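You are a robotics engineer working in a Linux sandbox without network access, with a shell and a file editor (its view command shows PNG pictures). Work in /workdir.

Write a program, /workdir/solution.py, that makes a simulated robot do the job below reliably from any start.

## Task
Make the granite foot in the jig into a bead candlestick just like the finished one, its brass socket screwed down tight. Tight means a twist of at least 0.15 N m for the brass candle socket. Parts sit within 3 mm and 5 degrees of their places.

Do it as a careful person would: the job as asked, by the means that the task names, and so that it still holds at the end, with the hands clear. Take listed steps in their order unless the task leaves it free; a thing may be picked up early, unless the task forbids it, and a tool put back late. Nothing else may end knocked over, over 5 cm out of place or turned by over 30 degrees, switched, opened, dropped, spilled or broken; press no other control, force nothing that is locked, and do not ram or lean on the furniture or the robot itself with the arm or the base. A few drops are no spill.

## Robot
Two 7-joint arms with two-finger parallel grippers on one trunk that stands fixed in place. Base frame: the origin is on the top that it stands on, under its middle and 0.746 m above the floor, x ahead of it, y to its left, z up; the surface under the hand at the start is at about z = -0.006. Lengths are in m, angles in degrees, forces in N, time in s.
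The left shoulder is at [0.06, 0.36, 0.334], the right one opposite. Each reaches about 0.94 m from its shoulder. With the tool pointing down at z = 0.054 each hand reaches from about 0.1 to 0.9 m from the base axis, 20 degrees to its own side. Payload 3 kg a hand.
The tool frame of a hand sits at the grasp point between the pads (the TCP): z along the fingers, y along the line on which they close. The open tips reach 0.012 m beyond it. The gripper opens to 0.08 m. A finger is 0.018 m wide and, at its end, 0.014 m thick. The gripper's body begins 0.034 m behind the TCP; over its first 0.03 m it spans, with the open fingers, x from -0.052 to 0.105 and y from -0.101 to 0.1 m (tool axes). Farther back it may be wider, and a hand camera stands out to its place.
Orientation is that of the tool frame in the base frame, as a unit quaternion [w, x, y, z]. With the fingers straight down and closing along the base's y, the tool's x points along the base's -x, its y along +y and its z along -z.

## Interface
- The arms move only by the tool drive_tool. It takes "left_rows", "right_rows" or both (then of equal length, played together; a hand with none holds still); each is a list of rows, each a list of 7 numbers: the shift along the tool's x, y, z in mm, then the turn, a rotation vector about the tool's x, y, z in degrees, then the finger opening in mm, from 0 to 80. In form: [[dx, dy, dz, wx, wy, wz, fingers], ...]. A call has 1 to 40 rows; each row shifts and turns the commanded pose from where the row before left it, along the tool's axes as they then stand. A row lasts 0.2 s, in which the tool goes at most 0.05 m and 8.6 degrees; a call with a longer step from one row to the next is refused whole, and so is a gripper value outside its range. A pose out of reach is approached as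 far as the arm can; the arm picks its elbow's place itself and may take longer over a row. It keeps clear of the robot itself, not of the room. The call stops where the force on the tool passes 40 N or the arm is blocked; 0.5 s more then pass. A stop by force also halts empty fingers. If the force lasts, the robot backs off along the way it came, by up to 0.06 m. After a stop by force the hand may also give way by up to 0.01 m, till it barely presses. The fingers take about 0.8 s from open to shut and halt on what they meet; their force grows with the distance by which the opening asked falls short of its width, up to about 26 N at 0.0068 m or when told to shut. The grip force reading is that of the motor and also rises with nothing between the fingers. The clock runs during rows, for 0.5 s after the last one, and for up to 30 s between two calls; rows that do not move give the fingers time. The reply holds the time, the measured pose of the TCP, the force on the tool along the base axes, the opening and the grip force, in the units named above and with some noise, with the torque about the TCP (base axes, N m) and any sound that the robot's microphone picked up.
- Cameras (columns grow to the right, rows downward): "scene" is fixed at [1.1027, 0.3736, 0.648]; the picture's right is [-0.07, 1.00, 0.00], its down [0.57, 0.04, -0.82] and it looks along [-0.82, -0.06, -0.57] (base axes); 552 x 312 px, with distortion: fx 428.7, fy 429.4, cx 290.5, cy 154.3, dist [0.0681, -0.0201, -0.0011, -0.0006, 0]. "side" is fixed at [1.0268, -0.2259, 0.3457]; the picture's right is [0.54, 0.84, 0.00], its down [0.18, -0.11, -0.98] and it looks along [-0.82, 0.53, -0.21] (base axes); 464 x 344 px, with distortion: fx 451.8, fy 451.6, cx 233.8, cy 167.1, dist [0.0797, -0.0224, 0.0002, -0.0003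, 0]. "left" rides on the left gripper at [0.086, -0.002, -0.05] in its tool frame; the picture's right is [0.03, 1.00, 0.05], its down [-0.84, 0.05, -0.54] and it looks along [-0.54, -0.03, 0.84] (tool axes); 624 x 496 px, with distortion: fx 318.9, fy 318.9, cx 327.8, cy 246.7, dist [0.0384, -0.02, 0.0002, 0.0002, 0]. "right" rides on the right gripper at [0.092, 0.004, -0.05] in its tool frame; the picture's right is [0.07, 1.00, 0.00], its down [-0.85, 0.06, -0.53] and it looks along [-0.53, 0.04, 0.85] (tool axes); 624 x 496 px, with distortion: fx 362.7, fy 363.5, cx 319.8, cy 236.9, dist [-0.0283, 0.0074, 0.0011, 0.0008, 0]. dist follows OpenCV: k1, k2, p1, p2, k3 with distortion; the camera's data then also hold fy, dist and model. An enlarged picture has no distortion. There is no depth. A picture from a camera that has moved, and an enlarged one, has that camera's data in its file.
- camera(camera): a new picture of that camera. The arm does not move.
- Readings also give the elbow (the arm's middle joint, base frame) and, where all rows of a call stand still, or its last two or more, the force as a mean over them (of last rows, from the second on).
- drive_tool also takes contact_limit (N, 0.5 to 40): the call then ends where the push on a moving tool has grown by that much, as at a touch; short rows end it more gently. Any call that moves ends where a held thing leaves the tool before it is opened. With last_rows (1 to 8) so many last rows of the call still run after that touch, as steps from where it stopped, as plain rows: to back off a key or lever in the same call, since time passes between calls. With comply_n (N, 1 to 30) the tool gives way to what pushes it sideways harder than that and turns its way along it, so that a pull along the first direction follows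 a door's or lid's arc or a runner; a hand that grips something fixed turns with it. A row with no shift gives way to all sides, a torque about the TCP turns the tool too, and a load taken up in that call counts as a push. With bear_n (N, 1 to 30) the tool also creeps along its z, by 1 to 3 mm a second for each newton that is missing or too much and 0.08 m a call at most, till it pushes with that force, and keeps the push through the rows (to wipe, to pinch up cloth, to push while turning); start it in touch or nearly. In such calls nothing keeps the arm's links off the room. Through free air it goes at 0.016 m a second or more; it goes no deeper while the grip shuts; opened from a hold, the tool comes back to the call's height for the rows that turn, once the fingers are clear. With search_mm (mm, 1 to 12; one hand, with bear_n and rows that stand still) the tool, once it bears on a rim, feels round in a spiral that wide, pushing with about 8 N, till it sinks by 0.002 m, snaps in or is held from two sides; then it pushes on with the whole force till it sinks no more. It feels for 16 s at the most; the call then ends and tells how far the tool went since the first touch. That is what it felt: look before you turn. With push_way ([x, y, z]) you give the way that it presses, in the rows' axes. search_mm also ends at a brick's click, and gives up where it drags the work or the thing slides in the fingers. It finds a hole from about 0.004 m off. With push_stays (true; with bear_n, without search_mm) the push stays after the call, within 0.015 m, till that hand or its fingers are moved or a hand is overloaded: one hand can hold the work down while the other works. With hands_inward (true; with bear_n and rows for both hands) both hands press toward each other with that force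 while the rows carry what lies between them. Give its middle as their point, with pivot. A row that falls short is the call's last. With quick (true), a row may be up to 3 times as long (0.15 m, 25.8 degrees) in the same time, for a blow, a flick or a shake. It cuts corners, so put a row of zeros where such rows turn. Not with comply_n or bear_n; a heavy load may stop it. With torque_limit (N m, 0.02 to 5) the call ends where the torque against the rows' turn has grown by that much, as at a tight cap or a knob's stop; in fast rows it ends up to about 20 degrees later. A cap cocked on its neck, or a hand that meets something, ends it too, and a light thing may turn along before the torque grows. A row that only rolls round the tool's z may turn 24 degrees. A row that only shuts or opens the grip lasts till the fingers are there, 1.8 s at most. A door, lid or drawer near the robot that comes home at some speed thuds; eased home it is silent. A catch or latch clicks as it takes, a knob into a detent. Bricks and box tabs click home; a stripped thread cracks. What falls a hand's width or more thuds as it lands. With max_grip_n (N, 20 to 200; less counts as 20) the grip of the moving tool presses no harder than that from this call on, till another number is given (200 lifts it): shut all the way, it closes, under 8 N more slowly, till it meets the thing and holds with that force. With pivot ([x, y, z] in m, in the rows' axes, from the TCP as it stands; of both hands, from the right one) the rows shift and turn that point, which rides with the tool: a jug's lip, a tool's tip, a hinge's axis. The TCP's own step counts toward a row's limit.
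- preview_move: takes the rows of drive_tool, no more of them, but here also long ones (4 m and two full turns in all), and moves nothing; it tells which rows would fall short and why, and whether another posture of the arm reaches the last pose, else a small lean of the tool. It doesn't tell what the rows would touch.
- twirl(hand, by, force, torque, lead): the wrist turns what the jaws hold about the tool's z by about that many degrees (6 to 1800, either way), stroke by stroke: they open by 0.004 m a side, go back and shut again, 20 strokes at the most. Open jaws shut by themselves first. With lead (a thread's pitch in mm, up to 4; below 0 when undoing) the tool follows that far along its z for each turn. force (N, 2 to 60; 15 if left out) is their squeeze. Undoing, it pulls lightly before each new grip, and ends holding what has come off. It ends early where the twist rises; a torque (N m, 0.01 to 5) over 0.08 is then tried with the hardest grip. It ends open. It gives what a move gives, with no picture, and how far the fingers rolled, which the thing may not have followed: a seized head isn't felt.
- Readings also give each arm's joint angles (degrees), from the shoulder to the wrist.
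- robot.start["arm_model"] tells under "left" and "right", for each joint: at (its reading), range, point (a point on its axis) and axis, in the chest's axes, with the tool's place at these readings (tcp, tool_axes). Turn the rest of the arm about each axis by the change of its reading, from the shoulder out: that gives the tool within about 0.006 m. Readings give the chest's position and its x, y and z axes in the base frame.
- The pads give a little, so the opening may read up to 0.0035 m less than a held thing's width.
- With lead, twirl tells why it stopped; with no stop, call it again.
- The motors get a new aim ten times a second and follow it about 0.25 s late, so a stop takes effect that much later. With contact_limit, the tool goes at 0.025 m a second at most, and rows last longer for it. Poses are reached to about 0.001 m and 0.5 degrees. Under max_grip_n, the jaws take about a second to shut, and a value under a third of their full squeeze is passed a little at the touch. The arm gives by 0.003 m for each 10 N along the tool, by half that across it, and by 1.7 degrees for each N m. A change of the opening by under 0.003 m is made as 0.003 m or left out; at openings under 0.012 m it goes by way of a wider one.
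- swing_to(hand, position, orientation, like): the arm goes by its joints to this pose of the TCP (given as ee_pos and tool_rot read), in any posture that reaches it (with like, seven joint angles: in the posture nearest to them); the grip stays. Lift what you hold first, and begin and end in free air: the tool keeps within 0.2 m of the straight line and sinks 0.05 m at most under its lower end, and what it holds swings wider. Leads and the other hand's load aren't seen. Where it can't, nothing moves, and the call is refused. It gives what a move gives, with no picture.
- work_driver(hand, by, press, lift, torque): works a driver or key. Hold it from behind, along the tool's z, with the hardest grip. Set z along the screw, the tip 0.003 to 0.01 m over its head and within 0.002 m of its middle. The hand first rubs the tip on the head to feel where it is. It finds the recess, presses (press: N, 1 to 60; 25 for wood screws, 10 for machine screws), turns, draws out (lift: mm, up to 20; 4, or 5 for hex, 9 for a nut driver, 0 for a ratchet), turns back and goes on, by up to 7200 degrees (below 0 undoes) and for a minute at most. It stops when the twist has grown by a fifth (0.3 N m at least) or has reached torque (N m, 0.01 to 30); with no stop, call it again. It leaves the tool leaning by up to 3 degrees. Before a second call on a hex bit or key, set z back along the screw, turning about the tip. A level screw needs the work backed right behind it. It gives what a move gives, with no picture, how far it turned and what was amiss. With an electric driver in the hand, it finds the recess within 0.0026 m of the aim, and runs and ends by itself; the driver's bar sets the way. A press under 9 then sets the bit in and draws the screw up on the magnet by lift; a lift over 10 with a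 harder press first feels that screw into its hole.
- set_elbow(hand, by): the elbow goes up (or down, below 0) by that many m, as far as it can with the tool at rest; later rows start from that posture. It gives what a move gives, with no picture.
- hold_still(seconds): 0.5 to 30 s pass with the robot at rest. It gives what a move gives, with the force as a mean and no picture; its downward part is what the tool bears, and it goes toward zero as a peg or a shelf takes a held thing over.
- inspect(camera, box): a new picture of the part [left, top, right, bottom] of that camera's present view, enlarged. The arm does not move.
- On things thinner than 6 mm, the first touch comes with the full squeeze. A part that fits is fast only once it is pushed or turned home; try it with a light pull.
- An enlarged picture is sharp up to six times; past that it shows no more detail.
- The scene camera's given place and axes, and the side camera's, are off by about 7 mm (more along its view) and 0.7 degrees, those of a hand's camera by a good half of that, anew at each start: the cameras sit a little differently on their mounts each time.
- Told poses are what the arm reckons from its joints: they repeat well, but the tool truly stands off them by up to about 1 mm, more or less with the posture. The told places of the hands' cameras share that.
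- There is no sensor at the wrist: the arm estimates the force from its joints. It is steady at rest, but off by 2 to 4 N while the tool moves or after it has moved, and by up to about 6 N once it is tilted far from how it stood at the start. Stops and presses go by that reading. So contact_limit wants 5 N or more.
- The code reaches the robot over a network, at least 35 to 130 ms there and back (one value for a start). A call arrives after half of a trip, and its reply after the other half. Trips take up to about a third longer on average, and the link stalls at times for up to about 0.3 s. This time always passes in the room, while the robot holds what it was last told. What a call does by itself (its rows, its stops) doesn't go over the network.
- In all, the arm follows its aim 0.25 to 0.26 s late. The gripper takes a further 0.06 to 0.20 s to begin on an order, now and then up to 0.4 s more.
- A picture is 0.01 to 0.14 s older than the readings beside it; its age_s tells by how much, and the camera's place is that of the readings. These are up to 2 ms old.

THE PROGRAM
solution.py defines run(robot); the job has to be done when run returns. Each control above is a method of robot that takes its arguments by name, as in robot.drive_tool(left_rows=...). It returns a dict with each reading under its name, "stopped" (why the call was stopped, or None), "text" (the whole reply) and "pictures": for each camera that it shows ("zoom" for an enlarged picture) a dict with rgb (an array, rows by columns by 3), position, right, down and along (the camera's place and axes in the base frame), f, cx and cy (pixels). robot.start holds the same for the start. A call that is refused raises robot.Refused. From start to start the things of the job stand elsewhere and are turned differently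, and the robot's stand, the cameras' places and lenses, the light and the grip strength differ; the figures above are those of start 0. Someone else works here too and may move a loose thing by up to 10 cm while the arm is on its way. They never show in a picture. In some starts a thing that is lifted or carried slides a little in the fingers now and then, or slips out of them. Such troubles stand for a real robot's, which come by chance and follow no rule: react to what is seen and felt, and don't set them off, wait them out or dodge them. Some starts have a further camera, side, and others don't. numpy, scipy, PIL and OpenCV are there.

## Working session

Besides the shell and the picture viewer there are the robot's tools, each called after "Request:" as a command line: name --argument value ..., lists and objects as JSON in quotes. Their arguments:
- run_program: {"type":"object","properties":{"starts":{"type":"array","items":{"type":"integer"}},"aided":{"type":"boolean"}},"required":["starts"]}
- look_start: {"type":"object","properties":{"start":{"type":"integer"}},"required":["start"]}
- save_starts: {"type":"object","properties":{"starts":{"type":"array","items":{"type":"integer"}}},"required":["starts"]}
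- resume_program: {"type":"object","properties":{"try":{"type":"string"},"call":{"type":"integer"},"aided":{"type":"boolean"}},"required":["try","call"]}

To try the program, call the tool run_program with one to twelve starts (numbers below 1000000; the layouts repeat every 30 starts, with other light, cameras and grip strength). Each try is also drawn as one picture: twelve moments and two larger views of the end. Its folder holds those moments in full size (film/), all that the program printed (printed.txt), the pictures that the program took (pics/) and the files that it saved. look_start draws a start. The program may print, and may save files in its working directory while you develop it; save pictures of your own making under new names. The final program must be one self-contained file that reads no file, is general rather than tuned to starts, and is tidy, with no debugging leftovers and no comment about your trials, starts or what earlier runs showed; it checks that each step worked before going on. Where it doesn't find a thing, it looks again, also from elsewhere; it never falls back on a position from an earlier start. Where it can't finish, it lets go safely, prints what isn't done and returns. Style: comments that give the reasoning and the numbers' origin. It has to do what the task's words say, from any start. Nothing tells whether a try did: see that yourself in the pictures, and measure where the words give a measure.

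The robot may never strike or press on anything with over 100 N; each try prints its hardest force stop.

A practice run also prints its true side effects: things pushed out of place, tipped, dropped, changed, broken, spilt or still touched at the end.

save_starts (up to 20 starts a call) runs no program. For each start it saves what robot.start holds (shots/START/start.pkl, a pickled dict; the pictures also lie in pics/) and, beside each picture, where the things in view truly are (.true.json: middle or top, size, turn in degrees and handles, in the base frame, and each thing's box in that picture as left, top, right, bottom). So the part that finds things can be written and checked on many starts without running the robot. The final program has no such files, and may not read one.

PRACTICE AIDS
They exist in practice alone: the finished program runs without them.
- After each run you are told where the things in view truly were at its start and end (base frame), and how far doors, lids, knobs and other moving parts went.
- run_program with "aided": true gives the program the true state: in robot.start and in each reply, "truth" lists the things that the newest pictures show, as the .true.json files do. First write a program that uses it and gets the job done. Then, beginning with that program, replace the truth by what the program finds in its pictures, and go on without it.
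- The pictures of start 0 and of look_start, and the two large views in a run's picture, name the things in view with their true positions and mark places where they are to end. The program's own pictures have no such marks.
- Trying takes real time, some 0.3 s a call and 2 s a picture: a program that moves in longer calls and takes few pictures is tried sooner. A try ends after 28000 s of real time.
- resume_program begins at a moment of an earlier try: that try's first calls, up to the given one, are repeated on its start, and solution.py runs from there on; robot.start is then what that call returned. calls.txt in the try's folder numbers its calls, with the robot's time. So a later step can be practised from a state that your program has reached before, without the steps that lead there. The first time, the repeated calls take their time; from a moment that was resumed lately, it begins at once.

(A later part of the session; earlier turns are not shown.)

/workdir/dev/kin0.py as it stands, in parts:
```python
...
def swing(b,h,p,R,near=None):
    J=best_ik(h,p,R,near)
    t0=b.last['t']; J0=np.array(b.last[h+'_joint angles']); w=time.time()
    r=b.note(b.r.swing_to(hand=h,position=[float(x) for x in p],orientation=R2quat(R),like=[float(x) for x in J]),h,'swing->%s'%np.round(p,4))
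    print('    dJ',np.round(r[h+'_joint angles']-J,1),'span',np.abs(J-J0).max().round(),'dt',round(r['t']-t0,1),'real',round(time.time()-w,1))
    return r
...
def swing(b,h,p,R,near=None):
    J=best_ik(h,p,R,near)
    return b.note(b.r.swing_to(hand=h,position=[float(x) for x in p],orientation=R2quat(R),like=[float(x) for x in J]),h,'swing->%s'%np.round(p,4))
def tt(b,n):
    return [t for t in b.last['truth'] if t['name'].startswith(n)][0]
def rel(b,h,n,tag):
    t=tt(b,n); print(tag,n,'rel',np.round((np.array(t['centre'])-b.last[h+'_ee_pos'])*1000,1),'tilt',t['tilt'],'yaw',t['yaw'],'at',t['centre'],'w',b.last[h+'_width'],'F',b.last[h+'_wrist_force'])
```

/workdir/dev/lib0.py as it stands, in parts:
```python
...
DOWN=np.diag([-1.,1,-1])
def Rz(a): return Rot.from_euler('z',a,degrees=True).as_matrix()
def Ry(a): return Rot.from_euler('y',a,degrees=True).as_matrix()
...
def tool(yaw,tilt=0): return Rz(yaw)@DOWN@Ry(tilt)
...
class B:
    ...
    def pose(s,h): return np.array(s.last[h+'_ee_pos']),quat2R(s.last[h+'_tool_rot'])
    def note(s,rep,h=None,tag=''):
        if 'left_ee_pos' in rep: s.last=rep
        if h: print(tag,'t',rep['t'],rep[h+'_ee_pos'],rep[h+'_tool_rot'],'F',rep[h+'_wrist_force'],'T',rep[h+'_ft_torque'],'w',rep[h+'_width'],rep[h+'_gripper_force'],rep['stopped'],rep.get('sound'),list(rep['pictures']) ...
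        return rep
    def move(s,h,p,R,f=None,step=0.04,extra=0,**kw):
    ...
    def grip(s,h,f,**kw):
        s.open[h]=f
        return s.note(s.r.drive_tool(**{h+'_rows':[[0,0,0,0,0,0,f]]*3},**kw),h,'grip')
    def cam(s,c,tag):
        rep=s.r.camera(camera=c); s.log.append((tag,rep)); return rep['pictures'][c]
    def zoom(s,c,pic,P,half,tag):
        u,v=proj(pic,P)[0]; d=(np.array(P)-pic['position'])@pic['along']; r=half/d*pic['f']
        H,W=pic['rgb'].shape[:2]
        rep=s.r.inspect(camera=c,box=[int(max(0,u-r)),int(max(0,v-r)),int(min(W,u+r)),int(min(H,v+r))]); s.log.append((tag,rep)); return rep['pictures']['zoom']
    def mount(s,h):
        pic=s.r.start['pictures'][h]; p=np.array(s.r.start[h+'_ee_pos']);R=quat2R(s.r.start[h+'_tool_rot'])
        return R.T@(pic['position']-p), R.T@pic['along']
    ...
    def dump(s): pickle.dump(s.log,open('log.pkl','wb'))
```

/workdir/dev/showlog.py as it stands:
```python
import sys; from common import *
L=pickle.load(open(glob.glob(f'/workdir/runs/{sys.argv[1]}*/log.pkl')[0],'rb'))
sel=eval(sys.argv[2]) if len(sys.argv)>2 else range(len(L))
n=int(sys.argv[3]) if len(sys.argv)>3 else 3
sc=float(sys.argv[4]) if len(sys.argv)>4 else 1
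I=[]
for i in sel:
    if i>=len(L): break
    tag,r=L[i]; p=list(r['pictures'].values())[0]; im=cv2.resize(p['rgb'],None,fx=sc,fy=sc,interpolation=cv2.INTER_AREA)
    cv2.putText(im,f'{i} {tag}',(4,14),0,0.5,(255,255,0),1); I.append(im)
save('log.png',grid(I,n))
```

```bash
cd /workdir; sed -E "s/\{'stopped': .stopped in row [0-9]+ \(right hand\): the force on the tool changed by.*/CONTACT/" runs/006_start20/printed.txt | cut -c1-200 | grep -v "foot \[0.281, -0.013, 0.077\] 0" | head -170
```

```text
tilt -40 dz 0.003 dx 0 grip teal rel [-0.4  0.4 -4.4] tilt 0 yaw 103.0 at [0.368, 0.123, 0.004] w 0.0283 F [0.3, 1.2, 0.6]
                       lift teal rel [ 0.   0.2 -3.7] tilt 0 yaw 104.0 at [0.367, 0.123, 0.055] w 0.0283 F [1.3, 1.9, -0.6]
tilt -40 dz 0.003 dx 0.002 grip teal rel [-1.4 -1.  -4.3] tilt 0 yaw 104.0 at [0.368, 0.124, 0.004] w 0.0284 F [0.4, 1.3, 0.7]
                       lift teal rel [-0.9 -1.1 -4.3] tilt 0 yaw 104.0 at [0.368, 0.125, 0.055] w 0.0284 F [0.9, 0.8, -1.0]
tilt 0 dz 0.003 dx 0 grip teal rel [ 0.   0.1 -3.9] tilt 0 yaw 104.0 at [0.368, 0.125, 0.004] w 0.0284 F [-0.4, 0.3, 1.6]
                       lift teal rel [-0.1 -0.1 -3.4] tilt 0 yaw 104.0 at [0.368, 0.124, 0.055] w 0.0284 F [0.6, 0.2, -0.5]
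tilt 0 dz 0 dx 0.002 grip teal rel [-0.8 -1.9 -2.3] tilt 0 yaw 104.0 at [0.368, 0.124, 0.004] w 0.0286 F [0.9, 0.4, 0.9]
                       lift teal rel [-1.6 -1.5 -1.5] tilt 0 yaw 104.0 at [0.367, 0.124, 0.054] w 0.0286 F [0.7, 1.0, 0.2]
   move->[0.369  0.1257 0.0055] 52.7 [0.3688, 0.1256, 0.0057] F [1.0, 0.4, 1.3] w 0.0286 CONTACT
tilt 0 dz 0 dx 0 grip teal rel [-0.3 -0.1 -0.7] tilt 0 yaw 104.0 at [0.367, 0.124, 0.004] w 0.0286 F [0.2, 1.2, 1.4]
                       lift teal rel [-0.5 -0.7 -0.8] tilt 0 yaw 104.0 at [0.368, 0.123, 0.055] w 0.0286 F [-0.1, 0.4, 0.9]
off [0.004, 0] above teal rel [-0.1  0.  -0.6] tilt 0 yaw 44.0 at [0.285, -0.013, 0.171] w 0.0286 F [0.6, 0.4, 0.0]
   move->[ 0.285 -0.013  0.155] 69.0 [0.285, -0.0132, 0.1665] F [0.2, 1.1, 1.6] w 0.0286 CONTACT
          down teal rel [ 0.   0.2 -0.5] tilt 0 yaw 44.0 at [0.285, -0.013, 0.166] w 0.0286 F [0.2, 1.1, 1.6]
off [0.003, 0] above teal rel [ 0.3 -0.4  0. ] tilt 0 yaw 44.0 at [0.284, -0.013, 0.172] w 0.0286 F [0.1, 1.1, 0.4]
   move->[ 0.284 -0.013  0.155] 72.7 [0.2842, -0.0128, 0.1663] F [-0.3, 0.1, 1.1] w 0.0286 CONTACT
          down teal rel [-0.2 -0.2 -0.3] tilt 1 yaw 44.0 at [0.284, -0.013, 0.166] w 0.0286 F [-0.3, 0.1, 1.1]
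off [0, 0.003] above teal rel [-0.1 -0.7  0.1] tilt 1 yaw 44.0 at [0.281, -0.01, 0.172] w 0.0286 F [0.9, 0.8, -0.2]
   move->[ 0.281 -0.01   0.155] 76.2 [0.2809, -0.0102, 0.1662] F [0.2, -0.2, 0.5] w 0.0286 CONTACT
          down teal rel [ 0.1  0.2 -0.2] tilt 1 yaw 44.0 at [0.281, -0.01, 0.166] w 0.0286 F [0.2, -0.2, 0.5]
off [0.002, 0] above teal rel [ 0.2  0.  -0.7] tilt 1 yaw 44.0 at [0.283, -0.013, 0.172] w 0.0286 F [-0.1, 0.3, -0.2]
          down teal rel [ 0.1 -0.5 -0.4] tilt 1 yaw 45.0 at [0.283, -0.013, 0.154] w 0.0286 F [0.3, 0.5, 0.5]
          foot [0.282, -0.013, 0.077] 1
off [0, 0.002] above teal rel [-0.8 -0.7  0.1] tilt 1 yaw 44.0 at [0.28, -0.011, 0.172] w 0.0286 F [0.1, -0.2, 0.1]
          down teal rel [-0.5  0.2  0.1] tilt 1 yaw 44.0 at [0.281, -0.012, 0.155] w 0.0286 F [0.4, -0.2, -0.6]
off [-0.002, 0] above teal rel [-0.6 -0.3 -0.5] tilt 1 yaw 44.0 at [0.278, -0.013, 0.172] w 0.0286 F [0.1, 1.5, -0.6]
          down teal rel [-0.2 -0.3 -0.6] tilt 1 yaw 44.0 at [0.279, -0.013, 0.154] w 0.0286 F [1.2, 2.0, 0.8]
          foot [0.28, -0.013, 0.077] 0
off [0, -0.002] above teal rel [ 0.2  0.1 -0.4] tilt 1 yaw 44.0 at [0.281, -0.015, 0.171] w 0.0286 F [-0.1, 0.0, 1.0]
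          down teal rel [-0.9 -0.1 -0.5] tilt 1 yaw 44.0 at [0.28, -0.015, 0.155] w 0.0286 F [-0.1, 2.0, 0.0]
          foot [0.28, -0.014, 0.077] 0
off [0, 0] above teal rel [0.2 0.3 0.1] tilt 1 yaw 44.0 at [0.282, -0.013, 0.172] w 0.0286 F [0.9, 0.8, 1.8]
          down teal rel [-0.6 -0.3 -0.4] tilt 1 yaw 45.0 at [0.28, -0.014, 0.154] w 0.0286 F [0.5, -0.5, 0.6]
          foot [0.28, -0.013, 0.077] 0
   grip 101.2 [0.2806, -0.0137, 0.1544] F [0.4, -0.5, 0.9] w 0.0426 {'heard': 'thud'}
end teal rel [  -0.6   -1.7 -193.7] tilt 0 yaw 44.0 at [0.28, -0.014, 0.039] w 0.0426 F [0.5, 1.0, 0.2]
tilt -40 dz 0.003 dx 0 grip yellow rel [-0.6  0.1 -5.1] tilt 0 yaw 47.0 at [0.402, 0.057, 0.003] w 0.0259 F [-0.2, 0.2, 0.2]
                       lift yellow rel [ 0.2  0.4 -5.7] tilt 1 yaw 47.0 at [0.403, 0.058, 0.053] w 0.0259 F [0.7, 0.4, -0.1]
tilt -40 dz 0.003 dx 0.002 grip yellow rel [-0.1 -1.8 -5.9] tilt 0 yaw 47.0 at [0.403, 0.057, 0.002] w 0.026 F [1.2, 0.8, 0.5]
                       lift yellow rel [ 0.8 -1.1 -5.8] tilt 0 yaw 47.0 at [0.403, 0.058, 0.053] w 0.026 F [0.1, 0.6, 0.6]
tilt 0 dz 0.003 dx 0 grip yellow rel [ 0.6 -0.2 -6.3] tilt 0 yaw 47.0 at [0.403, 0.058, 0.002] w 0.026 F [-0.1, 0.6, 1.6]
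                       lift yellow rel [ 0.  -0.6 -5.7] tilt 1 yaw 46.0 at [0.402, 0.057, 0.053] w 0.026 F [0.5, 0.3, -0.9]
tilt 0 dz 0 dx 0.002 grip yellow rel [ 0.6 -2.  -3.6] tilt 0 yaw 47.0 at [0.402, 0.057, 0.002] w 0.0258 F [0.7, -0.8, 1.5]
                       lift yellow rel [ 0.7 -1.7 -3.4] tilt 0 yaw 46.0 at [0.402, 0.057, 0.052] w 0.0258 F [0.1, -0.2, -0.5]
tilt 0 dz 0 dx 0 grip yellow rel [ 0.1 -0.8 -3.4] tilt 0 yaw 46.0 at [0.401, 0.055, 0.002] w 0.0259 F [-0.2, -0.3, -0.1]
                       lift yellow rel [ 0.5  0.1 -3.4] tilt 0 yaw 46.0 at [0.402, 0.056, 0.052] w 0.0259 F [0.0, 0.0, 0.5]
off [0.004, 0] above yellow rel [-0.4 -0.3 -3.1] tilt 4 yaw -62.0 at [0.284, -0.013, 0.169] w 0.0258 F [1.4, -0.5, 0.8]
   move->[ 0.285 -0.013  0.155] 167.8 [0.2847, -0.0124, 0.167] F [0.5, 0.0, 0.9] w 0.0258 CONTACT
          down yellow rel [-0.7 -0.6 -3. ] tilt 6 yaw -62.0 at [0.284, -0.013, 0.164] w 0.0258 F [0.5, 0.0, 0.9]
          foot [0.28, -0.013, 0.077] 0
off [0.003, 0] above yellow rel [-0.7  0.1 -3.8] tilt 6 yaw -62.0 at [0.284, -0.013, 0.168] w 0.0258 F [0.3, 0.0, -0.3]
   move->[ 0.284 -0.013  0.155] 171.1 [0.2851, -0.013, 0.167] F [0.5, 0.6, 1.8] w 0.0258 CONTACT
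          down yellow rel [-0.1  0.  -3. ] tilt 7 yaw -62.0 at [0.285, -0.013, 0.164] w 0.0258 F [0.5, 0.6, 1.8]
          foot [0.28, -0.013, 0.077] 0
off [0, 0.003] above yellow rel [-0.6 -0.3 -3. ] tilt 7 yaw -62.0 at [0.28, -0.01, 0.169] w 0.0258 F [0.8, 0.0, -0.1]
   move->[ 0.281 -0.01   0.155] 174.6 [0.2806, -0.0099, 0.1667] F [-0.4, -0.2, 0.3] w 0.0258 CONTACT
          down yellow rel [-0.6 -0.1 -2.7] tilt 7 yaw -62.0 at [0.28, -0.01, 0.164] w 0.0258 F [-0.4, -0.2, 0.3]
          foot [0.28, -0.013, 0.077] 0
off [0.002, 0] above yellow rel [ 0.1  0.1 -3.2] tilt 7 yaw -62.0 at [0.282, -0.013, 0.169] w 0.0258 F [0.0, 1.1, 0.8]
   move->[ 0.283 -0.013  0.155] 179.2 [0.2831, -0.0125, 0.1567] F [-0.4, 0.5, 0.7] w 0.0258 CONTACT
          down yellow rel [-1.1 -0.5 -2.7] tilt 9 yaw -62.0 at [0.282, -0.013, 0.154] w 0.0258 F [-0.4, 0.5, 0.7]
off [0, 0.002] above yellow rel [-0.9 -0.2 -3. ] tilt 12 yaw -61.0 at [0.281, -0.011, 0.169] w 0.0257 F [0.1, 0.3, -0.3]
   move->[ 0.281 -0.011  0.155] 182.8 [0.2816, -0.011, 0.1657] F [0.2, -0.3, 1.1] w 0.0257 CONTACT
          down yellow rel [-0.6  0.  -2.7] tilt 10 yaw -60.0 at [0.281, -0.011, 0.163] w 0.0257 F [0.2, -0.3, 1.1]
          foot [0.28, -0.013, 0.077] 0
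off [-0.002, 0] above yellow rel [-0.1 -0.5 -3.3] tilt 10 yaw -60.0 at [0.279, -0.013, 0.169] w 0.0257 F [0.8, 0.0, -0.5]
   move->[ 0.279 -0.013  0.155] 186.3 [0.2792, -0.0121, 0.1674] F [0.8, 1.2, 0.8] w 0.0257 CONTACT
          down yellow rel [-0.2  0.1 -2.4] tilt 10 yaw -60.0 at [0.279, -0.012, 0.165] w 0.0257 F [0.8, 1.2, 0.8]
          foot [0.28, -0.013, 0.077] 0
off [0, -0.002] above yellow rel [ 0.1 -0.5 -2.8] tilt 10 yaw -60.0 at [0.281, -0.015, 0.17] w 0.0257 F [0.0, 1.1, 0.4]
   move->[ 0.281 -0.015  0.155] 189.8 [0.2813, -0.0149, 0.1678] F [0.4, 0.8, 0.6] w 0.0257 CONTACT
          down yellow rel [-0.3 -0.1 -2.8] tilt 10 yaw -60.0 at [0.281, -0.015, 0.165] w 0.0257 F [0.4, 0.8, 0.6]
          foot [0.28, -0.013, 0.077] 0
off [0, 0] above yellow rel [-0.4 -0.1 -2.9] tilt 10 yaw -60.0 at [0.281, -0.013, 0.169] w 0.0257 F [-0.1, 0.6, -0.3]
   move->[ 0.281 -0.013  0.155] 194.2 [0.2816, -0.0128, 0.1576] F [-0.2, 0.4, 1.7] w 0.0257 CONTACT
          down yellow rel [-0.6 -0.2 -2.6] tilt 10 yaw -60.0 at [0.281, -0.013, 0.155] w 0.0257 F [-0.2, 0.4, 1.7]
          foot [0.28, -0.013, 0.077] 0
end yellow rel [  -0.5    0.3 -171.3] tilt 0 yaw -57.0 at [0.28, -0.013, 0.062] w 0.0407 F [-0.3, 1.2, -1.1]
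tilt -40 dz 0.003 dx 0 grip blue rel [ 0.3  0.4 -6.1] tilt 0 yaw 173.0 at [0.282, 0.206, 0.002] w 0.0271 F [0.2, 1.1, 1.1]
                       lift blue rel [-0.1  0.4 -5.7] tilt 0 yaw 173.0 at [0.282, 0.206, 0.053] w 0.0271 F [1.0, 2.1, -0.9]
tilt -40 dz 0.003 dx 0.002 grip blue rel [-0.9 -1.4 -6. ] tilt 0 yaw 173.0 at [0.282, 0.206, 0.002] w 0.0271 F [0.7, 1.5, 1.2]
                       lift blue rel [-1.  -0.8 -5.7] tilt 0 yaw 173.0 at [0.281, 0.207, 0.053] w 0.0271 F [1.1, 0.9, 0.0]
tilt 0 dz 0.003 dx 0 grip blue rel [ 0.1  0.  -6.1] tilt 0 yaw 173.0 at [0.283, 0.207, 0.002] w 0.0271 F [0.8, 1.2, 0.5]
                       lift blue rel [ 0.1 -0.6 -5.6] tilt 1 yaw 173.0 at [0.283, 0.207, 0.053] w 0.0271 F [-0.2, 0.5, 0.3]
tilt 0 dz 0 dx 0.002 grip blue rel [-0.6 -0.5 -3.2] tilt 0 yaw 173.0 at [0.283, 0.207, 0.002] w 0.0282 F [-0.3, 0.8, 1.0]
                       lift blue rel [-0.3 -0.7 -3.1] tilt 0 yaw 173.0 at [0.284, 0.207, 0.052] w 0.0282 F [0.4, 0.3, 0.1]
tilt 0 dz 0 dx 0 grip blue rel [-0.3  0.3 -2.4] tilt 0 yaw 173.0 at [0.284, 0.206, 0.002] w 0.0282 F [-0.1, 1.7, 1.1]
                       lift blue rel [ 0.3  0.8 -1.9] tilt 0 yaw 173.0 at [0.284, 0.207, 0.054] w 0.0282 F [0.1, 0.1, 0.4]
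off [0.004, 0] above blue rel [ 0.6  0.4 -1.6] tilt 0 yaw 113.0 at [0.285, -0.013, 0.17] w 0.0282 F [1.8, 0.2, 0.0]
   move->[ 0.285 -0.013  0.155] 261.0 [0.285, -0.0129, 0.1664] F [0.8, -0.1, 1.6] w 0.0282 CONTACT
          down blue rel [ 1.  -0.1 -2.4] tilt 0 yaw 113.0 at [0.286, -0.013, 0.164] w 0.0282 F [0.8, -0.1, 1.6]
          foot [0.28, -0.013, 0.077] 0
off [0.003, 0] above blue rel [ 1.1  0.2 -2.6] tilt 1 yaw 113.0 at [0.285, -0.013, 0.17] w 0.0282 F [0.2, 1.1, 0.3]
   move->[ 0.284 -0.013  0.155] 264.4 [0.284, -0.0133, 0.1663] F [0.6, 0.8, 1.6] w 0.0282 CONTACT
          down blue rel [ 1.   0.3 -2.3] tilt 0 yaw 113.0 at [0.285, -0.013, 0.164] w 0.0282 F [0.6, 0.8, 1.6]
          foot [0.28, -0.013, 0.077] 0
off [0, 0.003] above blue rel [ 0.9  0.  -2.4] tilt 0 yaw 113.0 at [0.282, -0.01, 0.17] w 0.0282 F [-0.6, 0.7, -0.4]
   move->[ 0.281 -0.01   0.155] 268.0 [0.2812, -0.0099, 0.1664] F [0.8, -0.3, 0.9] w 0.0282 CONTACT
          down blue rel [ 0.8 -0.1 -2.4] tilt 0 yaw 113.0 at [0.282, -0.01, 0.164] w 0.0282 F [0.8, -0.3, 0.9]
          foot [0.28, -0.013, 0.077] 0
off [0.002, 0] above blue rel [ 0.5 -0.2 -2.5] tilt 0 yaw 113.0 at [0.284, -0.013, 0.169] w 0.0282 F [0.0, 0.1, 0.1]
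   move->[ 0.283 -0.013  0.155] 271.6 [0.2827, -0.0131, 0.1662] F [0.7, 0.4, 1.0] w 0.0282 CONTACT
          down blue rel [ 0.3  0.1 -2.2] tilt 0 yaw 113.0 at [0.283, -0.013, 0.164] w 0.0282 F [0.7, 0.4, 1.0]
          foot [0.28, -0.013, 0.077] 0
off [0, 0.002] above blue rel [ 0.3  0.1 -1.9] tilt 0 yaw 113.0 at [0.282, -0.011, 0.17] w 0.0282 F [-0.5, 1.0, -0.6]
   move->[ 0.281 -0.011  0.155] 275.0 [0.2808, -0.0113, 0.1661] F [-1.6, 0.8, 2.3] w 0.0282 CONTACT
          down blue rel [ 0.2  0.3 -2.1] tilt 0 yaw 113.0 at [0.281, -0.011, 0.164] w 0.0282 F [-1.6, 0.8, 2.3]
          foot [0.28, -0.013, 0.077] 0
off [-0.002, 0] above blue rel [ 0.3  0.4 -2.3] tilt 0 yaw 113.0 at [0.279, -0.012, 0.17] w 0.0282 F [0.3, 1.9, -0.1]
          down blue rel [ 0.7  0.4 -1.9] tilt 0 yaw 113.0 at [0.28, -0.013, 0.153] w 0.0282 F [0.8, 0.9, 0.4]
          foot [0.28, -0.013, 0.077] 0
off [0, -0.002] above blue rel [ 0.4  0.2 -1.8] tilt 0 yaw 113.0 at [0.281, -0.014, 0.17] w 0.0282 F [-0.1, 1.0, -0.3]
          down blue rel [ 0.4  0.3 -2.3] tilt 0 yaw 113.0 at [0.281, -0.015, 0.152] w 0.0282 F [-0.8, 0.7, 0.2]
          foot [0.281, -0.014, 0.077] 1
off [0, 0] above blue rel [ 0.2  0.3 -2. ] tilt 0 yaw 113.0 at [0.281, -0.012, 0.17] w 0.0282 F [0.1, 1.1, 0.1]
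          down blue rel [ 0.9  0.5 -1.7] tilt 0 yaw 113.0 at [0.282, -0.013, 0.153] w 0.0282 F [0.5, 0.3, 1.0]
end blue rel [-2.000e-01  1.000e-01 -1.493e+02] tilt 0 yaw 113.0 at [0.281, -0.013, 0.084] w 0.0422 F [-0.3, 0.8, -0.5]
tilt -40 dz 0.003 dx 0 grip cream rel [-0.1  1.3 -7.5] tilt 0 yaw -61.0 at [0.327, -0.119, 0.001] w 0.0242 F [0.2, 1.3, 1.8]
                       lift cream rel [-0.2  1.  -7.2] tilt 0 yaw -61.0 at [0.328, -0.119, 0.051] w 0.0242 F [0.1, 2.0, -0.6]
tilt -40 dz 0.003 dx 0.002 grip cream rel [-0.2 -3.1 -7.4] tilt 0 yaw -62.0 at [0.328, -0.12, 0.001] w 0.0242 F [0.0, -0.5, 1.5]
                       lift cream rel [-0.9 -3.2 -7.1] tilt 1 yaw -62.0 at [0.327, -0.12, 0.052] w 0.0242 F [0.7, 1.7, -0.9]
tilt 0 dz 0.003 dx 0 grip cream rel [-0.3  0.4 -7.4] tilt 0 yaw -62.0 at [0.327, -0.12, 0.001] w 0.0242 F [-0.3, 0.2, 0.5]
                       lift cream rel [ 0.   0.1 -7. ] tilt 0 yaw -63.0 at [0.327, -0.12, 0.051] w 0.0242 F [-0.3, 0.6, -0.5]
tilt 0 dz 0 dx 0.002 grip cream rel [-0.7 -2.7 -3.7] tilt 0 yaw -63.0 at [0.327, -0.12, 0.001] w 0.024 F [0.4, 0.4, 0.7]
                       lift cream rel [-1.  -2.6 -4.2] tilt 0 yaw -63.0 at [0.326, -0.12, 0.052] w 0.024 F [-0.6, 1.0, 0.4]
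tilt 0 dz 0 dx 0 grip cream rel [-0.3  0.2 -4.2] tilt 0 yaw -63.0 at [0.326, -0.12, 0.001] w 0.024 F [-0.5, 0.9, 0.7]
                       lift cream rel [ 0.2  0.3 -3.9] tilt 1 yaw -64.0 at [0.327, -0.12, 0.052] w 0.024 F [-0.7, 1.7, -0.5]
off [0.004, 0] above cream rel [ 0.2  0.  -3.8] tilt 0 yaw -144.0 at [0.286, -0.013, 0.168] w 0.024 F [-0.7, 0.0, 0.5]
   move->[ 0.285 -0.013  0.155] 356.8 [0.2855, -0.0131, 0.1669] F [-0.3, 0.6, 0.8] w 0.024 CONTACT
          down cream rel [ 0.5  0.1 -3.9] tilt 2 yaw -144.0 at [0.286, -0.013, 0.163] w 0.024 F [-0.3, 0.6, 0.8]
off [0.003, 0] above cream rel [ 0.2 -0.2 -3.9] tilt 2 yaw -144.0 at [0.284, -0.013, 0.168] w 0.024 F [0.2, 1.2, 0.4]
   move->[ 0.284 -0.013  0.155] 360.3 [0.2841, -0.0129, 0.1668] F [0.5, 0.9, -0.3] w 0.024 CONTACT
          down cream rel [-0.1 -0.1 -3.8] tilt 3 yaw -144.0 at [0.284, -0.013, 0.163] w 0.024 F [0.5, 0.9, -0.3]
off [0, 0.003] above cream rel [ 0.2 -0.2 -3.7] tilt 3 yaw -144.0 at [0.281, -0.01, 0.169] w 0.024 F [-0.2, 0.8, 0.0]
   move->[ 0.281 -0.01   0.155] 363.7 [0.281, -0.0096, 0.1672] F [-0.4, 1.1, 0.8] w 0.024 CONTACT
          down cream rel [ 0.  -0.4 -4.2] tilt 3 yaw -144.0 at [0.281, -0.01, 0.163] w 0.024 F [-0.4, 1.1, 0.8]
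off [0.002, 0] above cream rel [ 0.   0.3 -3.9] tilt 4 yaw -144.0 at [0.284, -0.013, 0.168] w 0.024 F [-0.7, 1.0, -0.7]
          down cream rel [-0.5  0.2 -3.9] tilt 6 yaw -144.0 at [0.282, -0.013, 0.151] w 0.024 F [-0.6, 0.0, 1.0]
          foot [0.282, -0.013, 0.077] 0
off [0, 0.002] above cream rel [-0.1 -0.2 -3.7] tilt 7 yaw -144.0 at [0.281, -0.011, 0.168] w 0.024 F [0.3, 0.5, -0.5]
          down cream rel [-0.2 -0.6 -3.7] tilt 5 yaw -144.0 at [0.281, -0.012, 0.151] w 0.024 F [-0.4, -0.2, 1.6]
          foot [0.281, -0.012, 0.077] 0
off [-0.002, 0] above cream rel [ 0.1 -0.4 -3.9] tilt 5 yaw -145.0 at [0.279, -0.013, 0.168] w 0.024 F [-0.3, 1.2, 0.2]
          down cream rel [-0.1 -0.1 -3.3] tilt 1 yaw -145.0 at [0.279, -0.013, 0.152] w 0.024 F [0.5, 2.0, 0.5]
          foot [0.28, -0.013, 0.077] 0
off [0, -0.002] above cream rel [-0.1  0.7 -3.8] tilt 1 yaw -145.0 at [0.281, -0.015, 0.168] w 0.024 F [-0.2, 1.7, -0.2]
   move->[ 0.281 -0.015  0.155] 381.1 [0.2812, -0.0155, 0.1665] F [-0.3, 1.2, 0.9] w 0.024 CONTACT
          down cream rel [-0.2  0.5 -3.5] tilt 1 yaw -145.0 at [0.281, -0.015, 0.163] w 0.024 F [-0.3, 1.2, 0.9]
          foot [0.28, -0.013, 0.077] 0
off [0, 0] above cream rel [ 0.4 -0.2 -3.7] tilt 1 yaw -145.0 at [0.281, -0.013, 0.168] w 0.024 F [0.3, 0.9, 0.7]
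          down cream rel [ 0.3 -0.3 -3. ] tilt 1 yaw -145.0 at [0.281, -0.013, 0.152] w 0.024 F [-0.5, 0.9, 1.5]
          foot [0.28, -0.013, 0.077] 0
end cream rel [  -0.7    0.3 -129.2] tilt 0 yaw -152.0 at [0.28, -0.013, 0.104] w 0.039 F [0.4, 0.8, 0.2]
tilt -40 dz 0.003 dx 0 grip enamel rel [ -0.4   0.3 -11.1] tilt 0 yaw 124.0 at [0.428, -0.033, -0.003] w 0.0535 F [0.4, 0.3, 1.5]
                       lift enamel rel [  0.3   0.4 -11.5] tilt 1 yaw 124.0 at [0.428, -0.032, 0.048] w 0.0535 F [-0.1, 0.8, -0.7]
tilt -40 dz 0.003 dx 0.002 grip enamel rel [  0.2  -1.8 -11.9] tilt 0 yaw 124.0 at [0.428, -0.033, -0.003] w 0.0535 F [-0.3, 0.2, 1.5]
                       lift enamel rel [  0.1  -2.1 -11.7] tilt 1 yaw 124.0 at [0.428, -0.033, 0.047] w 0.0535 F [-0.2, 0.7, -1.0]
tilt 0 dz 0.003 dx 0 grip enamel rel [ -0.2  -0.1 -11.3] tilt 0 yaw 124.0 at [0.427, -0.033, -0.003] w 0.0534 F [0.3, -0.1, 0.7]
                       lift enamel rel [ -0.8  -0.7 -11.7] tilt 1 yaw 124.0 at [0.428, -0.034, 0.047] w 0.0534 F [-1.1, 1.0, 0.1]
tilt 0 dz 0 dx 0.002 grip enamel rel [ 0.3 -1.9 -8.6] tilt 0 yaw 124.0 at [0.428, -0.034, -0.003] w 0.0535 F [0.8, 0.4, 1.1]
                       lift enamel rel [ 0.2 -1.5 -8.6] tilt 0 yaw 124.0 at [0.428, -0.034, 0.047] w 0.0535 F [-0.8, 1.5, -0.1]
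tilt 0 dz 0 dx 0 grip enamel rel [ 0.  -0.3 -7.6] tilt 1 yaw 124.0 at [0.426, -0.033, -0.003] w 0.0534 F [0.6, 1.0, 1.0]
                       lift enamel rel [-0.6 -0.7 -7.1] tilt 1 yaw 124.0 at [0.427, -0.034, 0.049] w 0.0534 F [0.3, 0.8, -0.1]
off [0.004, 0] above enamel rel [-0.9  0.1 -7.3] tilt 0 yaw 34.0 at [0.284, -0.013, 0.164] w 0.0534 F [0.1, 2.1, 1.2]
   move->[ 0.285 -0.013  0.155] 453.9 [0.2843, -0.0132, 0.1658] F [-0.5, 0.7, 1.0] w 0.0534 CONTACT
          down enamel rel [-0.3  0.2 -7.8] tilt 5 yaw 35.0 at [0.284, -0.013, 0.158] w 0.0534 F [-0.5, 0.7, 1.0]
          foot [0.28, -0.013, 0.077] 0
off [0.003, 0] above enamel rel [-0.3  0.  -7. ] tilt 5 yaw 35.0 at [0.284, -0.013, 0.166] w 0.0534 F [0.2, 0.6, -0.5]
   move->[ 0.284 -0.013  0.155] 457.6 [0.2843, -0.0133, 0.1657] F [0.0, 0.5, 0.5] w 0.0534 CONTACT
          down enamel rel [-1.3  0.3 -7.7] tilt 6 yaw 35.0 at [0.283, -0.013, 0.158] w 0.0534 F [0.0, 0.5, 0.5]
```

```bash
cd /workdir
cat dev/lib0.py dev/kin0.py > solution.py; cat >> solution.py <<'E'
def run(robot):
    b=B(robot)
    T={t['name'].split()[0]:t for t in robot.start['truth']}
    z0=-0.008
    h='right'
    c,a=b.mount('left'); R=tool(-90,-50)
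    rod=np.array([0.281,-0.013,0.153])
    swing(b,'left',rod-R@a*0.6-R@c+[0,0,0.0],R)
    po=b.cam('left','obs'); top=0.026
    try:
      for n,yaw in (('teal',60),('cream',80),('red',50),('yellow',110),('blue',60),('enamel',90)):
        tilt=40 if n!='red' else -20
        R=tool(yaw,tilt); t=tt(b,n); C=np.array(t['centre']); op=t['size'][0]*1000+14
        if n=='red': tilt=15; R=tool(yaw,tilt)
        g=C.copy(); g[2]=max(g[2],z0+0.0165)
        b.grip(h,op)
        swing(b,h,C+[0,0,0.24],R)
        swing(b,h,g+[0,0,0.035],R)
        p=b.cam(h,n); b.zoom(h,p,C,0.035,n); b.log[-1][1]['pose']=b.last
        b.move(h,g,R,extra=1,contact_limit=8)
        b.grip(h,0,max_grip_n=20)
        b.move(h,g+[0,0,0.22],R)
        rod[:2]=tt(b,'granite')['centre'][:2]
        R=tool(30,tilt); swing(b,h,rod+[0,0,0.05],R)
        b.move(h,rod+[0,0,0.025],R,extra=1); rel(b,h,n,'above')
        p=b.cam(h,n); b.zoom(h,p,rod+[0,0,0.02],0.035,n); b.log[-1][1]['pose']=b.last
        r=b.move(h,[*rod[:2],max(top+0.0165,rod[2]-(0.088 if tilt==40 else 0.028))],R,step=0.005,contact_limit=7,extra=2); rel(b,h,n,'down')
        b.zoom('left',po,rod+[0,0,-0.04],0.11,'down')
        b.grip(h,op); b.move(h,b.pose(h)[0]+[0,0,0.15],R); rel(b,h,n,'end'); top=tt(b,n)['foot_top_z'][1]
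      n='brass'; C=np.array(tt(b,n)['centre']); R=tool(45,0); g=C+[0.005,0.005,0.001]
      b.grip(h,45)
      swing(b,h,C+[0,0,0.24],R); swing(b,h,g+[0,0,0.035],R); b.move(h,g,R,extra=1,contact_limit=8); b.grip(h,0); b.move(h,g+[0,0,0.05],R); rel(b,h,n,'lift')
      g=np.array([0.45,-0.25,g[2]]); b.move(h,g+[0,0,0.05],R); R=tool(-30,0); b.move(h,g+[0,0,0.015],R); b.move(h,g,R,contact_limit=6); b.grip(h,45); rel(b,h,n,'put'); b.move(h,g+[0,0,0.06],R)
      b.note(robot.hold_still(seconds=2)); rel(b,h,n,'put')
    finally:
        b.dump()
E
```

```text
(no output)
```

Request:
run_program --starts '[20]' --aided true

```text
start 20: the program ran to its end; ended at 150 s after 110 calls; force stops 0; side effects: none; picture: runs/007_start20/film.png
truly, at the start (base frame, m): teal clay bead middle [0.368, 0.123, 0.004], turned 103.0 degrees; cream clay bead middle [0.328, -0.12, 0.001], turned -61.0 degrees; red clay bead middle [0.201, -0.161, 0.006], turned -37.0 degrees; yellow clay bead middle [0.403, 0.057, 0.002], turned 47.0 degrees; blue clay bead middle [0.282, 0.206, 0.002], turned 173.0 degrees; enamel drip pan middle [0.428, -0.033, -0.003], turned 124.0 degrees; brass candle socket middle [0.478, -0.154, 0.006], turned -135.0 degrees; sample sign middle [0.549, 0.155, 0.01], turned -26.0 degrees; finished candlestick middle [0.561, -0.022, 0.078], turned -90.0 degrees; purple clay bead middle [0.301, 0.29, 0.004], turned -64.0 degrees; green clay bead middle [0.267, 0.14, 0.006], turned -141.0 degrees; granite foot middle [0.281, -0.013, 0.077], turned -92.0 degrees
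truly, at the end (base frame, m): teal clay bead middle [0.28, -0.014, 0.039], turned 75.0 degrees; cream clay bead middle [0.281, -0.013, 0.061], turned -112.0 degrees; red clay bead middle [0.28, -0.013, 0.085], turned -65.0 degrees; yellow clay bead middle [0.28, -0.013, 0.11], turned -33.0 degrees; blue clay bead middle [0.28, -0.013, 0.131], turned 143.0 degrees; enamel drip pan middle [0.28, -0.013, 0.147], turned 65.0 degrees; brass candle socket middle [0.443, -0.246, 0.006], turned -120.0 degrees; finished candlestick middle [0.561, -0.022, 0.078], turned -90.0 degrees; granite foot middle [0.28, -0.013, 0.077], turned -92.0 degrees; purple clay bead middle [0.301, 0.29, 0.004], turned -64.0 degrees; letter o block middle [0.36, -0.571, 0.013], turned -87.0 degrees; letter y block middle [0.285, -0.568, 0.003], turned -92.0 degrees; swift leaflet middle [0.562, 0.634, 0.128], turned 174.0 degrees; letter s block middle [0.357, -0.64, 0.003], turned -93.0 degrees; letter d block middle [0.467, -0.657, 0.003], turned -72.0 degrees; letter e block middle [0.149, -0.538, 0.003], turned -26.0 degrees
 at [0.28, -0.013, 0.061] w 0.0283 F [0.5, 1.4, -0.1]
end teal rel [   1.9    1.  -176.3] tilt 0 yaw 75.0 at [0.281, -0.013, 0.039] w 0.0433 F [0.1, 0.9, 0.6]
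above cream rel [ 0.1  0.9 -7.2] tilt 0 yaw -111.0 at [0.28, -0.013, 0.171] w 0.0242 F [0.4, 1.3, 0.7]
   move->[ 0.28   -0.013   0.0675] 45.9 [0.2802, -0.0134, 0.0684] F [0.9, 1.1, 0.4] w 0.0242 {'stopped': "stopped in row 25 (right hand): the force on the tool changed by as much as was asked; the commanded pose now lies on the row's line, as far along as the tool got", 'stopped in row 25 (right hand)': "the force on the tool changed by as much as was asked; the commanded pose now lies on the row's line, as far along as the tool got"}
down cream rel [ 0.8  0.4 -7.4] tilt 0 yaw -111.0 at [0.281, -0.013, 0.061] w 0.0242 F [0.9, 1.1, 0.4]
end cream rel [   1.1    0.6 -158.1] tilt 0 yaw -111.0 at [0.281, -0.013, 0.061] w 0.0392 F [0.7, 1.9, -0.6]
above red rel [-0.6 -0.9 -1.7] tilt 0 yaw -57.0 at [0.28, -0.015, 0.176] w 0.0302 F [-0.3, -0.1, 0.1]
down red rel [-0.8 -0.8 -2.2] tilt 0 yaw -56.0 at [0.279, -0.014, 0.124] w 0.0302 F [0.7, 1.8, -0.2]
end red rel [   2.     0.3 -190.9] tilt 0 yaw -65.0 at [0.281, -0.013, 0.085] w 0.0452 F [0.1, 0.9, -0.5]
above yellow rel [ 0.3 -0.3 -5. ] tilt 0 yaw -33.0 at [0.28, -0.014, 0.173] w 0.0259 F [-0.1, 1.8, 0.7]
down yellow rel [ 0.3  0.4 -5. ] tilt 0 yaw -33.0 at [0.28, -0.013, 0.11] w 0.0259 F [0.5, 1.9, 0.7]
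end yellow rel [  -0.3    0.  -155.9] tilt 0 yaw -33.0 at [0.28, -0.013, 0.11] w 0.0409 F [-0.1, 0.7, -0.3]
above blue rel [ 0.2  0.1 -6.1] tilt 1 yaw 143.0 at [0.28, -0.013, 0.172] w 0.0272 F [0.6, 2.0, 0.9]
down blue rel [ 0.3  0.4 -6.1] tilt 0 yaw 143.0 at [0.28, -0.013, 0.132] w 0.0272 F [0.5, 1.9, 0.6]
end blue rel [ 1.000e-01 -4.000e-01 -1.577e+02] tilt 0 yaw 143.0 at [0.28, -0.013, 0.131] w 0.0422 F [0.7, 1.4, 0.5]
above enamel rel [  0.9   0.1 -11.9] tilt 0 yaw 65.0 at [0.281, -0.014, 0.166] w 0.0534 F [1.1, 0.5, -0.2]
down enamel rel [  0.9   0.  -10.9] tilt 1 yaw 65.0 at [0.281, -0.013, 0.148] w 0.0534 F [-0.3, -0.1, 1.4]
end enamel rel [-1.000e-01 -4.000e-01 -1.627e+02] tilt 0 yaw 65.0 at [0.28, -0.013, 0.147] w 0.0694 F [0.7, 2.5, -0.6]
lift brass rel [-5.9 -5.7 -0.5] tilt 90 yaw -51.0 at [0.477, -0.155, 0.057] w 0.0272 F [1.1, 0.1, 0.0]
put brass rel [-7.2  4.  -1.2] tilt 90 yaw -120.0 at [0.443, -0.246, 0.006] w 0.0452 F [-0.8, 0.8, 0.6]
put brass rel [ -6.7   4.1 -61. ] tilt 90 yaw -120.0 at [0.443, -0.246, 0.006] w 0.0452 F [1.2, -0.3, 0.2]
```

```bash
cd /workdir; sed -E "s/\{'stopped': .stopped in row [0-9]+ \(right hand\): the force on the tool changed by.*/CONTACT/" runs/007_start20/printed.txt | cut -c1-200 | head -14; tail -1 runs/007_start20/calls.txt; cd dev; python3 showlog.py 007 "[2,4,5,17,19,20,22,24,29]" 3 0.7
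```

```text
above teal rel [ 0.5 -0.3 -4.3] tilt 0 yaw 73.0 at [0.282, -0.013, 0.174] w 0.0283 F [0.2, 2.6, -0.8]
down teal rel [ 0.2 -0.3 -4.5] tilt 0 yaw 73.0 at [0.28, -0.013, 0.061] w 0.0283 F [0.5, 1.4, -0.1]
end teal rel [   1.9    1.  -176.3] tilt 0 yaw 75.0 at [0.281, -0.013, 0.039] w 0.0433 F [0.1, 0.9, 0.6]
above cream rel [ 0.1  0.9 -7.2] tilt 0 yaw -111.0 at [0.28, -0.013, 0.171] w 0.0242 F [0.4, 1.3, 0.7]
   move->[ 0.28   -0.013   0.0675] 45.9 [0.2802, -0.0134, 0.0684] F [0.9, 1.1, 0.4] w 0.0242 CONTACT
down cream rel [ 0.8  0.4 -7.4] tilt 0 yaw -111.0 at [0.281, -0.013, 0.061] w 0.0242 F [0.9, 1.1, 0.4]
end cream rel [   1.1    0.6 -158.1] tilt 0 yaw -111.0 at [0.281, -0.013, 0.061] w 0.0392 F [0.7, 1.9, -0.6]
above red rel [-0.6 -0.9 -1.7] tilt 0 yaw -57.0 at [0.28, -0.015, 0.176] w 0.0302 F [-0.3, -0.1, 0.1]
down red rel [-0.8 -0.8 -2.2] tilt 0 yaw -56.0 at [0.279, -0.014, 0.124] w 0.0302 F [0.7, 1.8, -0.2]
end red rel [   2.     0.3 -190.9] tilt 0 yaw -65.0 at [0.281, -0.013, 0.085] w 0.0452 F [0.1, 0.9, -0.5]
above yellow rel [ 0.3 -0.3 -5. ] tilt 0 yaw -33.0 at [0.28, -0.014, 0.173] w 0.0259 F [-0.1, 1.8, 0.7]
down yellow rel [ 0.3  0.4 -5. ] tilt 0 yaw -33.0 at [0.28, -0.013, 0.11] w 0.0259 F [0.5, 1.9, 0.7]
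end yellow rel [  -0.3    0.  -155.9] tilt 0 yaw -33.0 at [0.28, -0.013, 0.11] w 0.0409 F [-0.1, 0.7, -0.3]
above blue rel [ 0.2  0.1 -6.1] tilt 1 yaw 143.0 at [0.28, -0.013, 0.172] w 0.0272 F [0.6, 2.0, 0.9]
110 150.2 s hold_still
```

View /workdir/view/log.png

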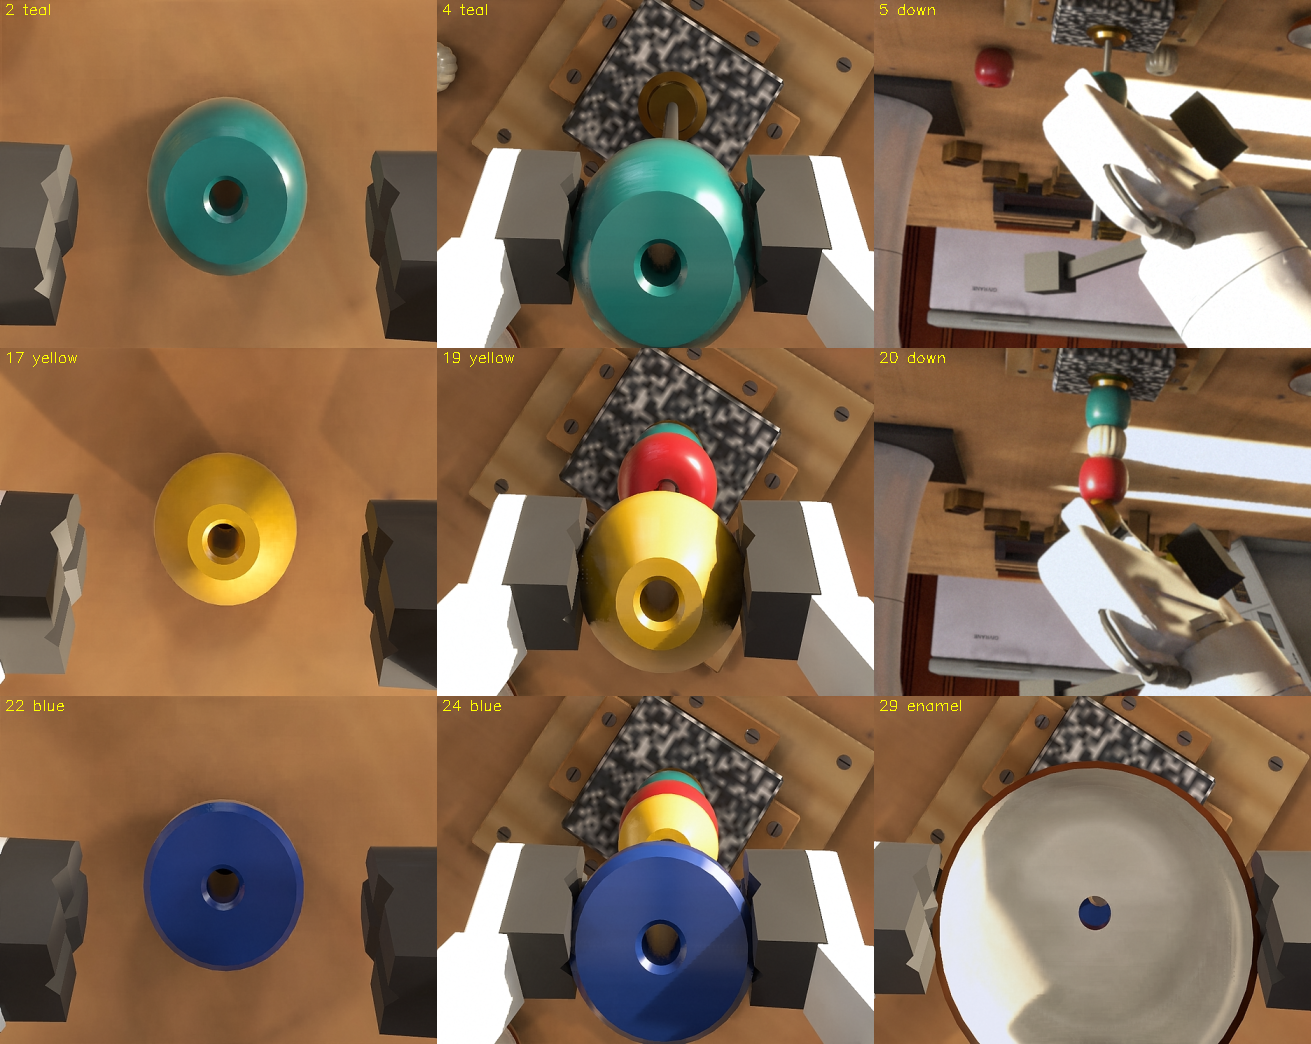

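```bash
cd /workdir
cat dev/lib0.py dev/kin0.py > solution.py; cat >> solution.py <<'E'
def run(robot):
    b=B(robot); h='right'; b.open[h]=45
    try:
      p=b.cam(h,'s'); n='brass'
      C=np.array([0.443,-0.246,0.006]); b.zoom(h,p,C,0.03,n)
      for yaw in (-30,60,150):
        R=tool(yaw,33); swing(b,h,C+[0,0,0.10]-Rz(yaw)@[-0.045,0,0],R)
        p=b.cam(h,'s'); b.zoom(h,p,C,0.03,n)
      R=tool(150,-25); swing(b,h,C+[0,0,0.06]+Rz(150)@[-0.06,0,0],R)
      p=b.cam(h,'s'); b.zoom(h,p,C,0.03,n)
    finally:
        b.dump()
E
```

```text
(no output)
```

Request:
resume_program --try "007_start20" --call 110 --aided true

```text
start 20: the program ran to its end; ended at 162 s after 14 calls; force stops 0; side effects: none; picture: runs/008_start20/film.png
truly, at the start (base frame, m): teal clay bead middle [0.368, 0.123, 0.004], turned 103.0 degrees; cream clay bead middle [0.328, -0.12, 0.001], turned -61.0 degrees; red clay bead middle [0.201, -0.161, 0.006], turned -37.0 degrees; yellow clay bead middle [0.403, 0.057, 0.002], turned 47.0 degrees; blue clay bead middle [0.282, 0.206, 0.002], turned 173.0 degrees; enamel drip pan middle [0.428, -0.033, -0.003], turned 124.0 degrees; brass candle socket middle [0.478, -0.154, 0.006], turned -135.0 degrees; sample sign middle [0.549, 0.155, 0.01], turned -26.0 degrees; finished candlestick middle [0.561, -0.022, 0.078], turned -90.0 degrees; purple clay bead middle [0.301, 0.29, 0.004], turned -64.0 degrees; green clay bead middle [0.267, 0.14, 0.006], turned -141.0 degrees; granite foot middle [0.281, -0.013, 0.077], turned -92.0 degrees
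truly, at the end (base frame, m): teal clay bead middle [0.28, -0.014, 0.039], turned 75.0 degrees; cream clay bead middle [0.281, -0.013, 0.061], turned -112.0 degrees; red clay bead middle [0.28, -0.013, 0.085], turned -65.0 degrees; yellow clay bead middle [0.28, -0.013, 0.11], turned -33.0 degrees; blue clay bead middle [0.28, -0.013, 0.131], turned 143.0 degrees; enamel drip pan middle [0.28, -0.013, 0.147], turned 65.0 degrees; brass candle socket middle [0.454, -0.232, 0.006], turned -95.0 degrees; finished candlestick middle [0.561, -0.022, 0.078], turned -90.0 degrees; purple clay bead middle [0.301, 0.29, 0.004], turned -64.0 degrees; letter o block middle [0.36, -0.571, 0.013], turned -87.0 degrees; granite foot middle [0.28, -0.013, 0.077], turned -92.0 degrees; letter y block middle [0.285, -0.568, 0.003], turned -92.0 degrees; letter d block middle [0.467, -0.657, 0.003], turned -72.0 degrees; swift leaflet middle [0.562, 0.634, 0.128], turned 174.0 degrees; letter s block middle [0.357, -0.64, 0.003], turned -93.0 degrees; letter h block middle [0.282, -0.637, 0.003], turned -98.0 degrees
```

```bash
cd /workdir/dev; python3 showlog.py 008 "[1,3,5,7,9]" 3 0.7
```

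```text
(no output)
```

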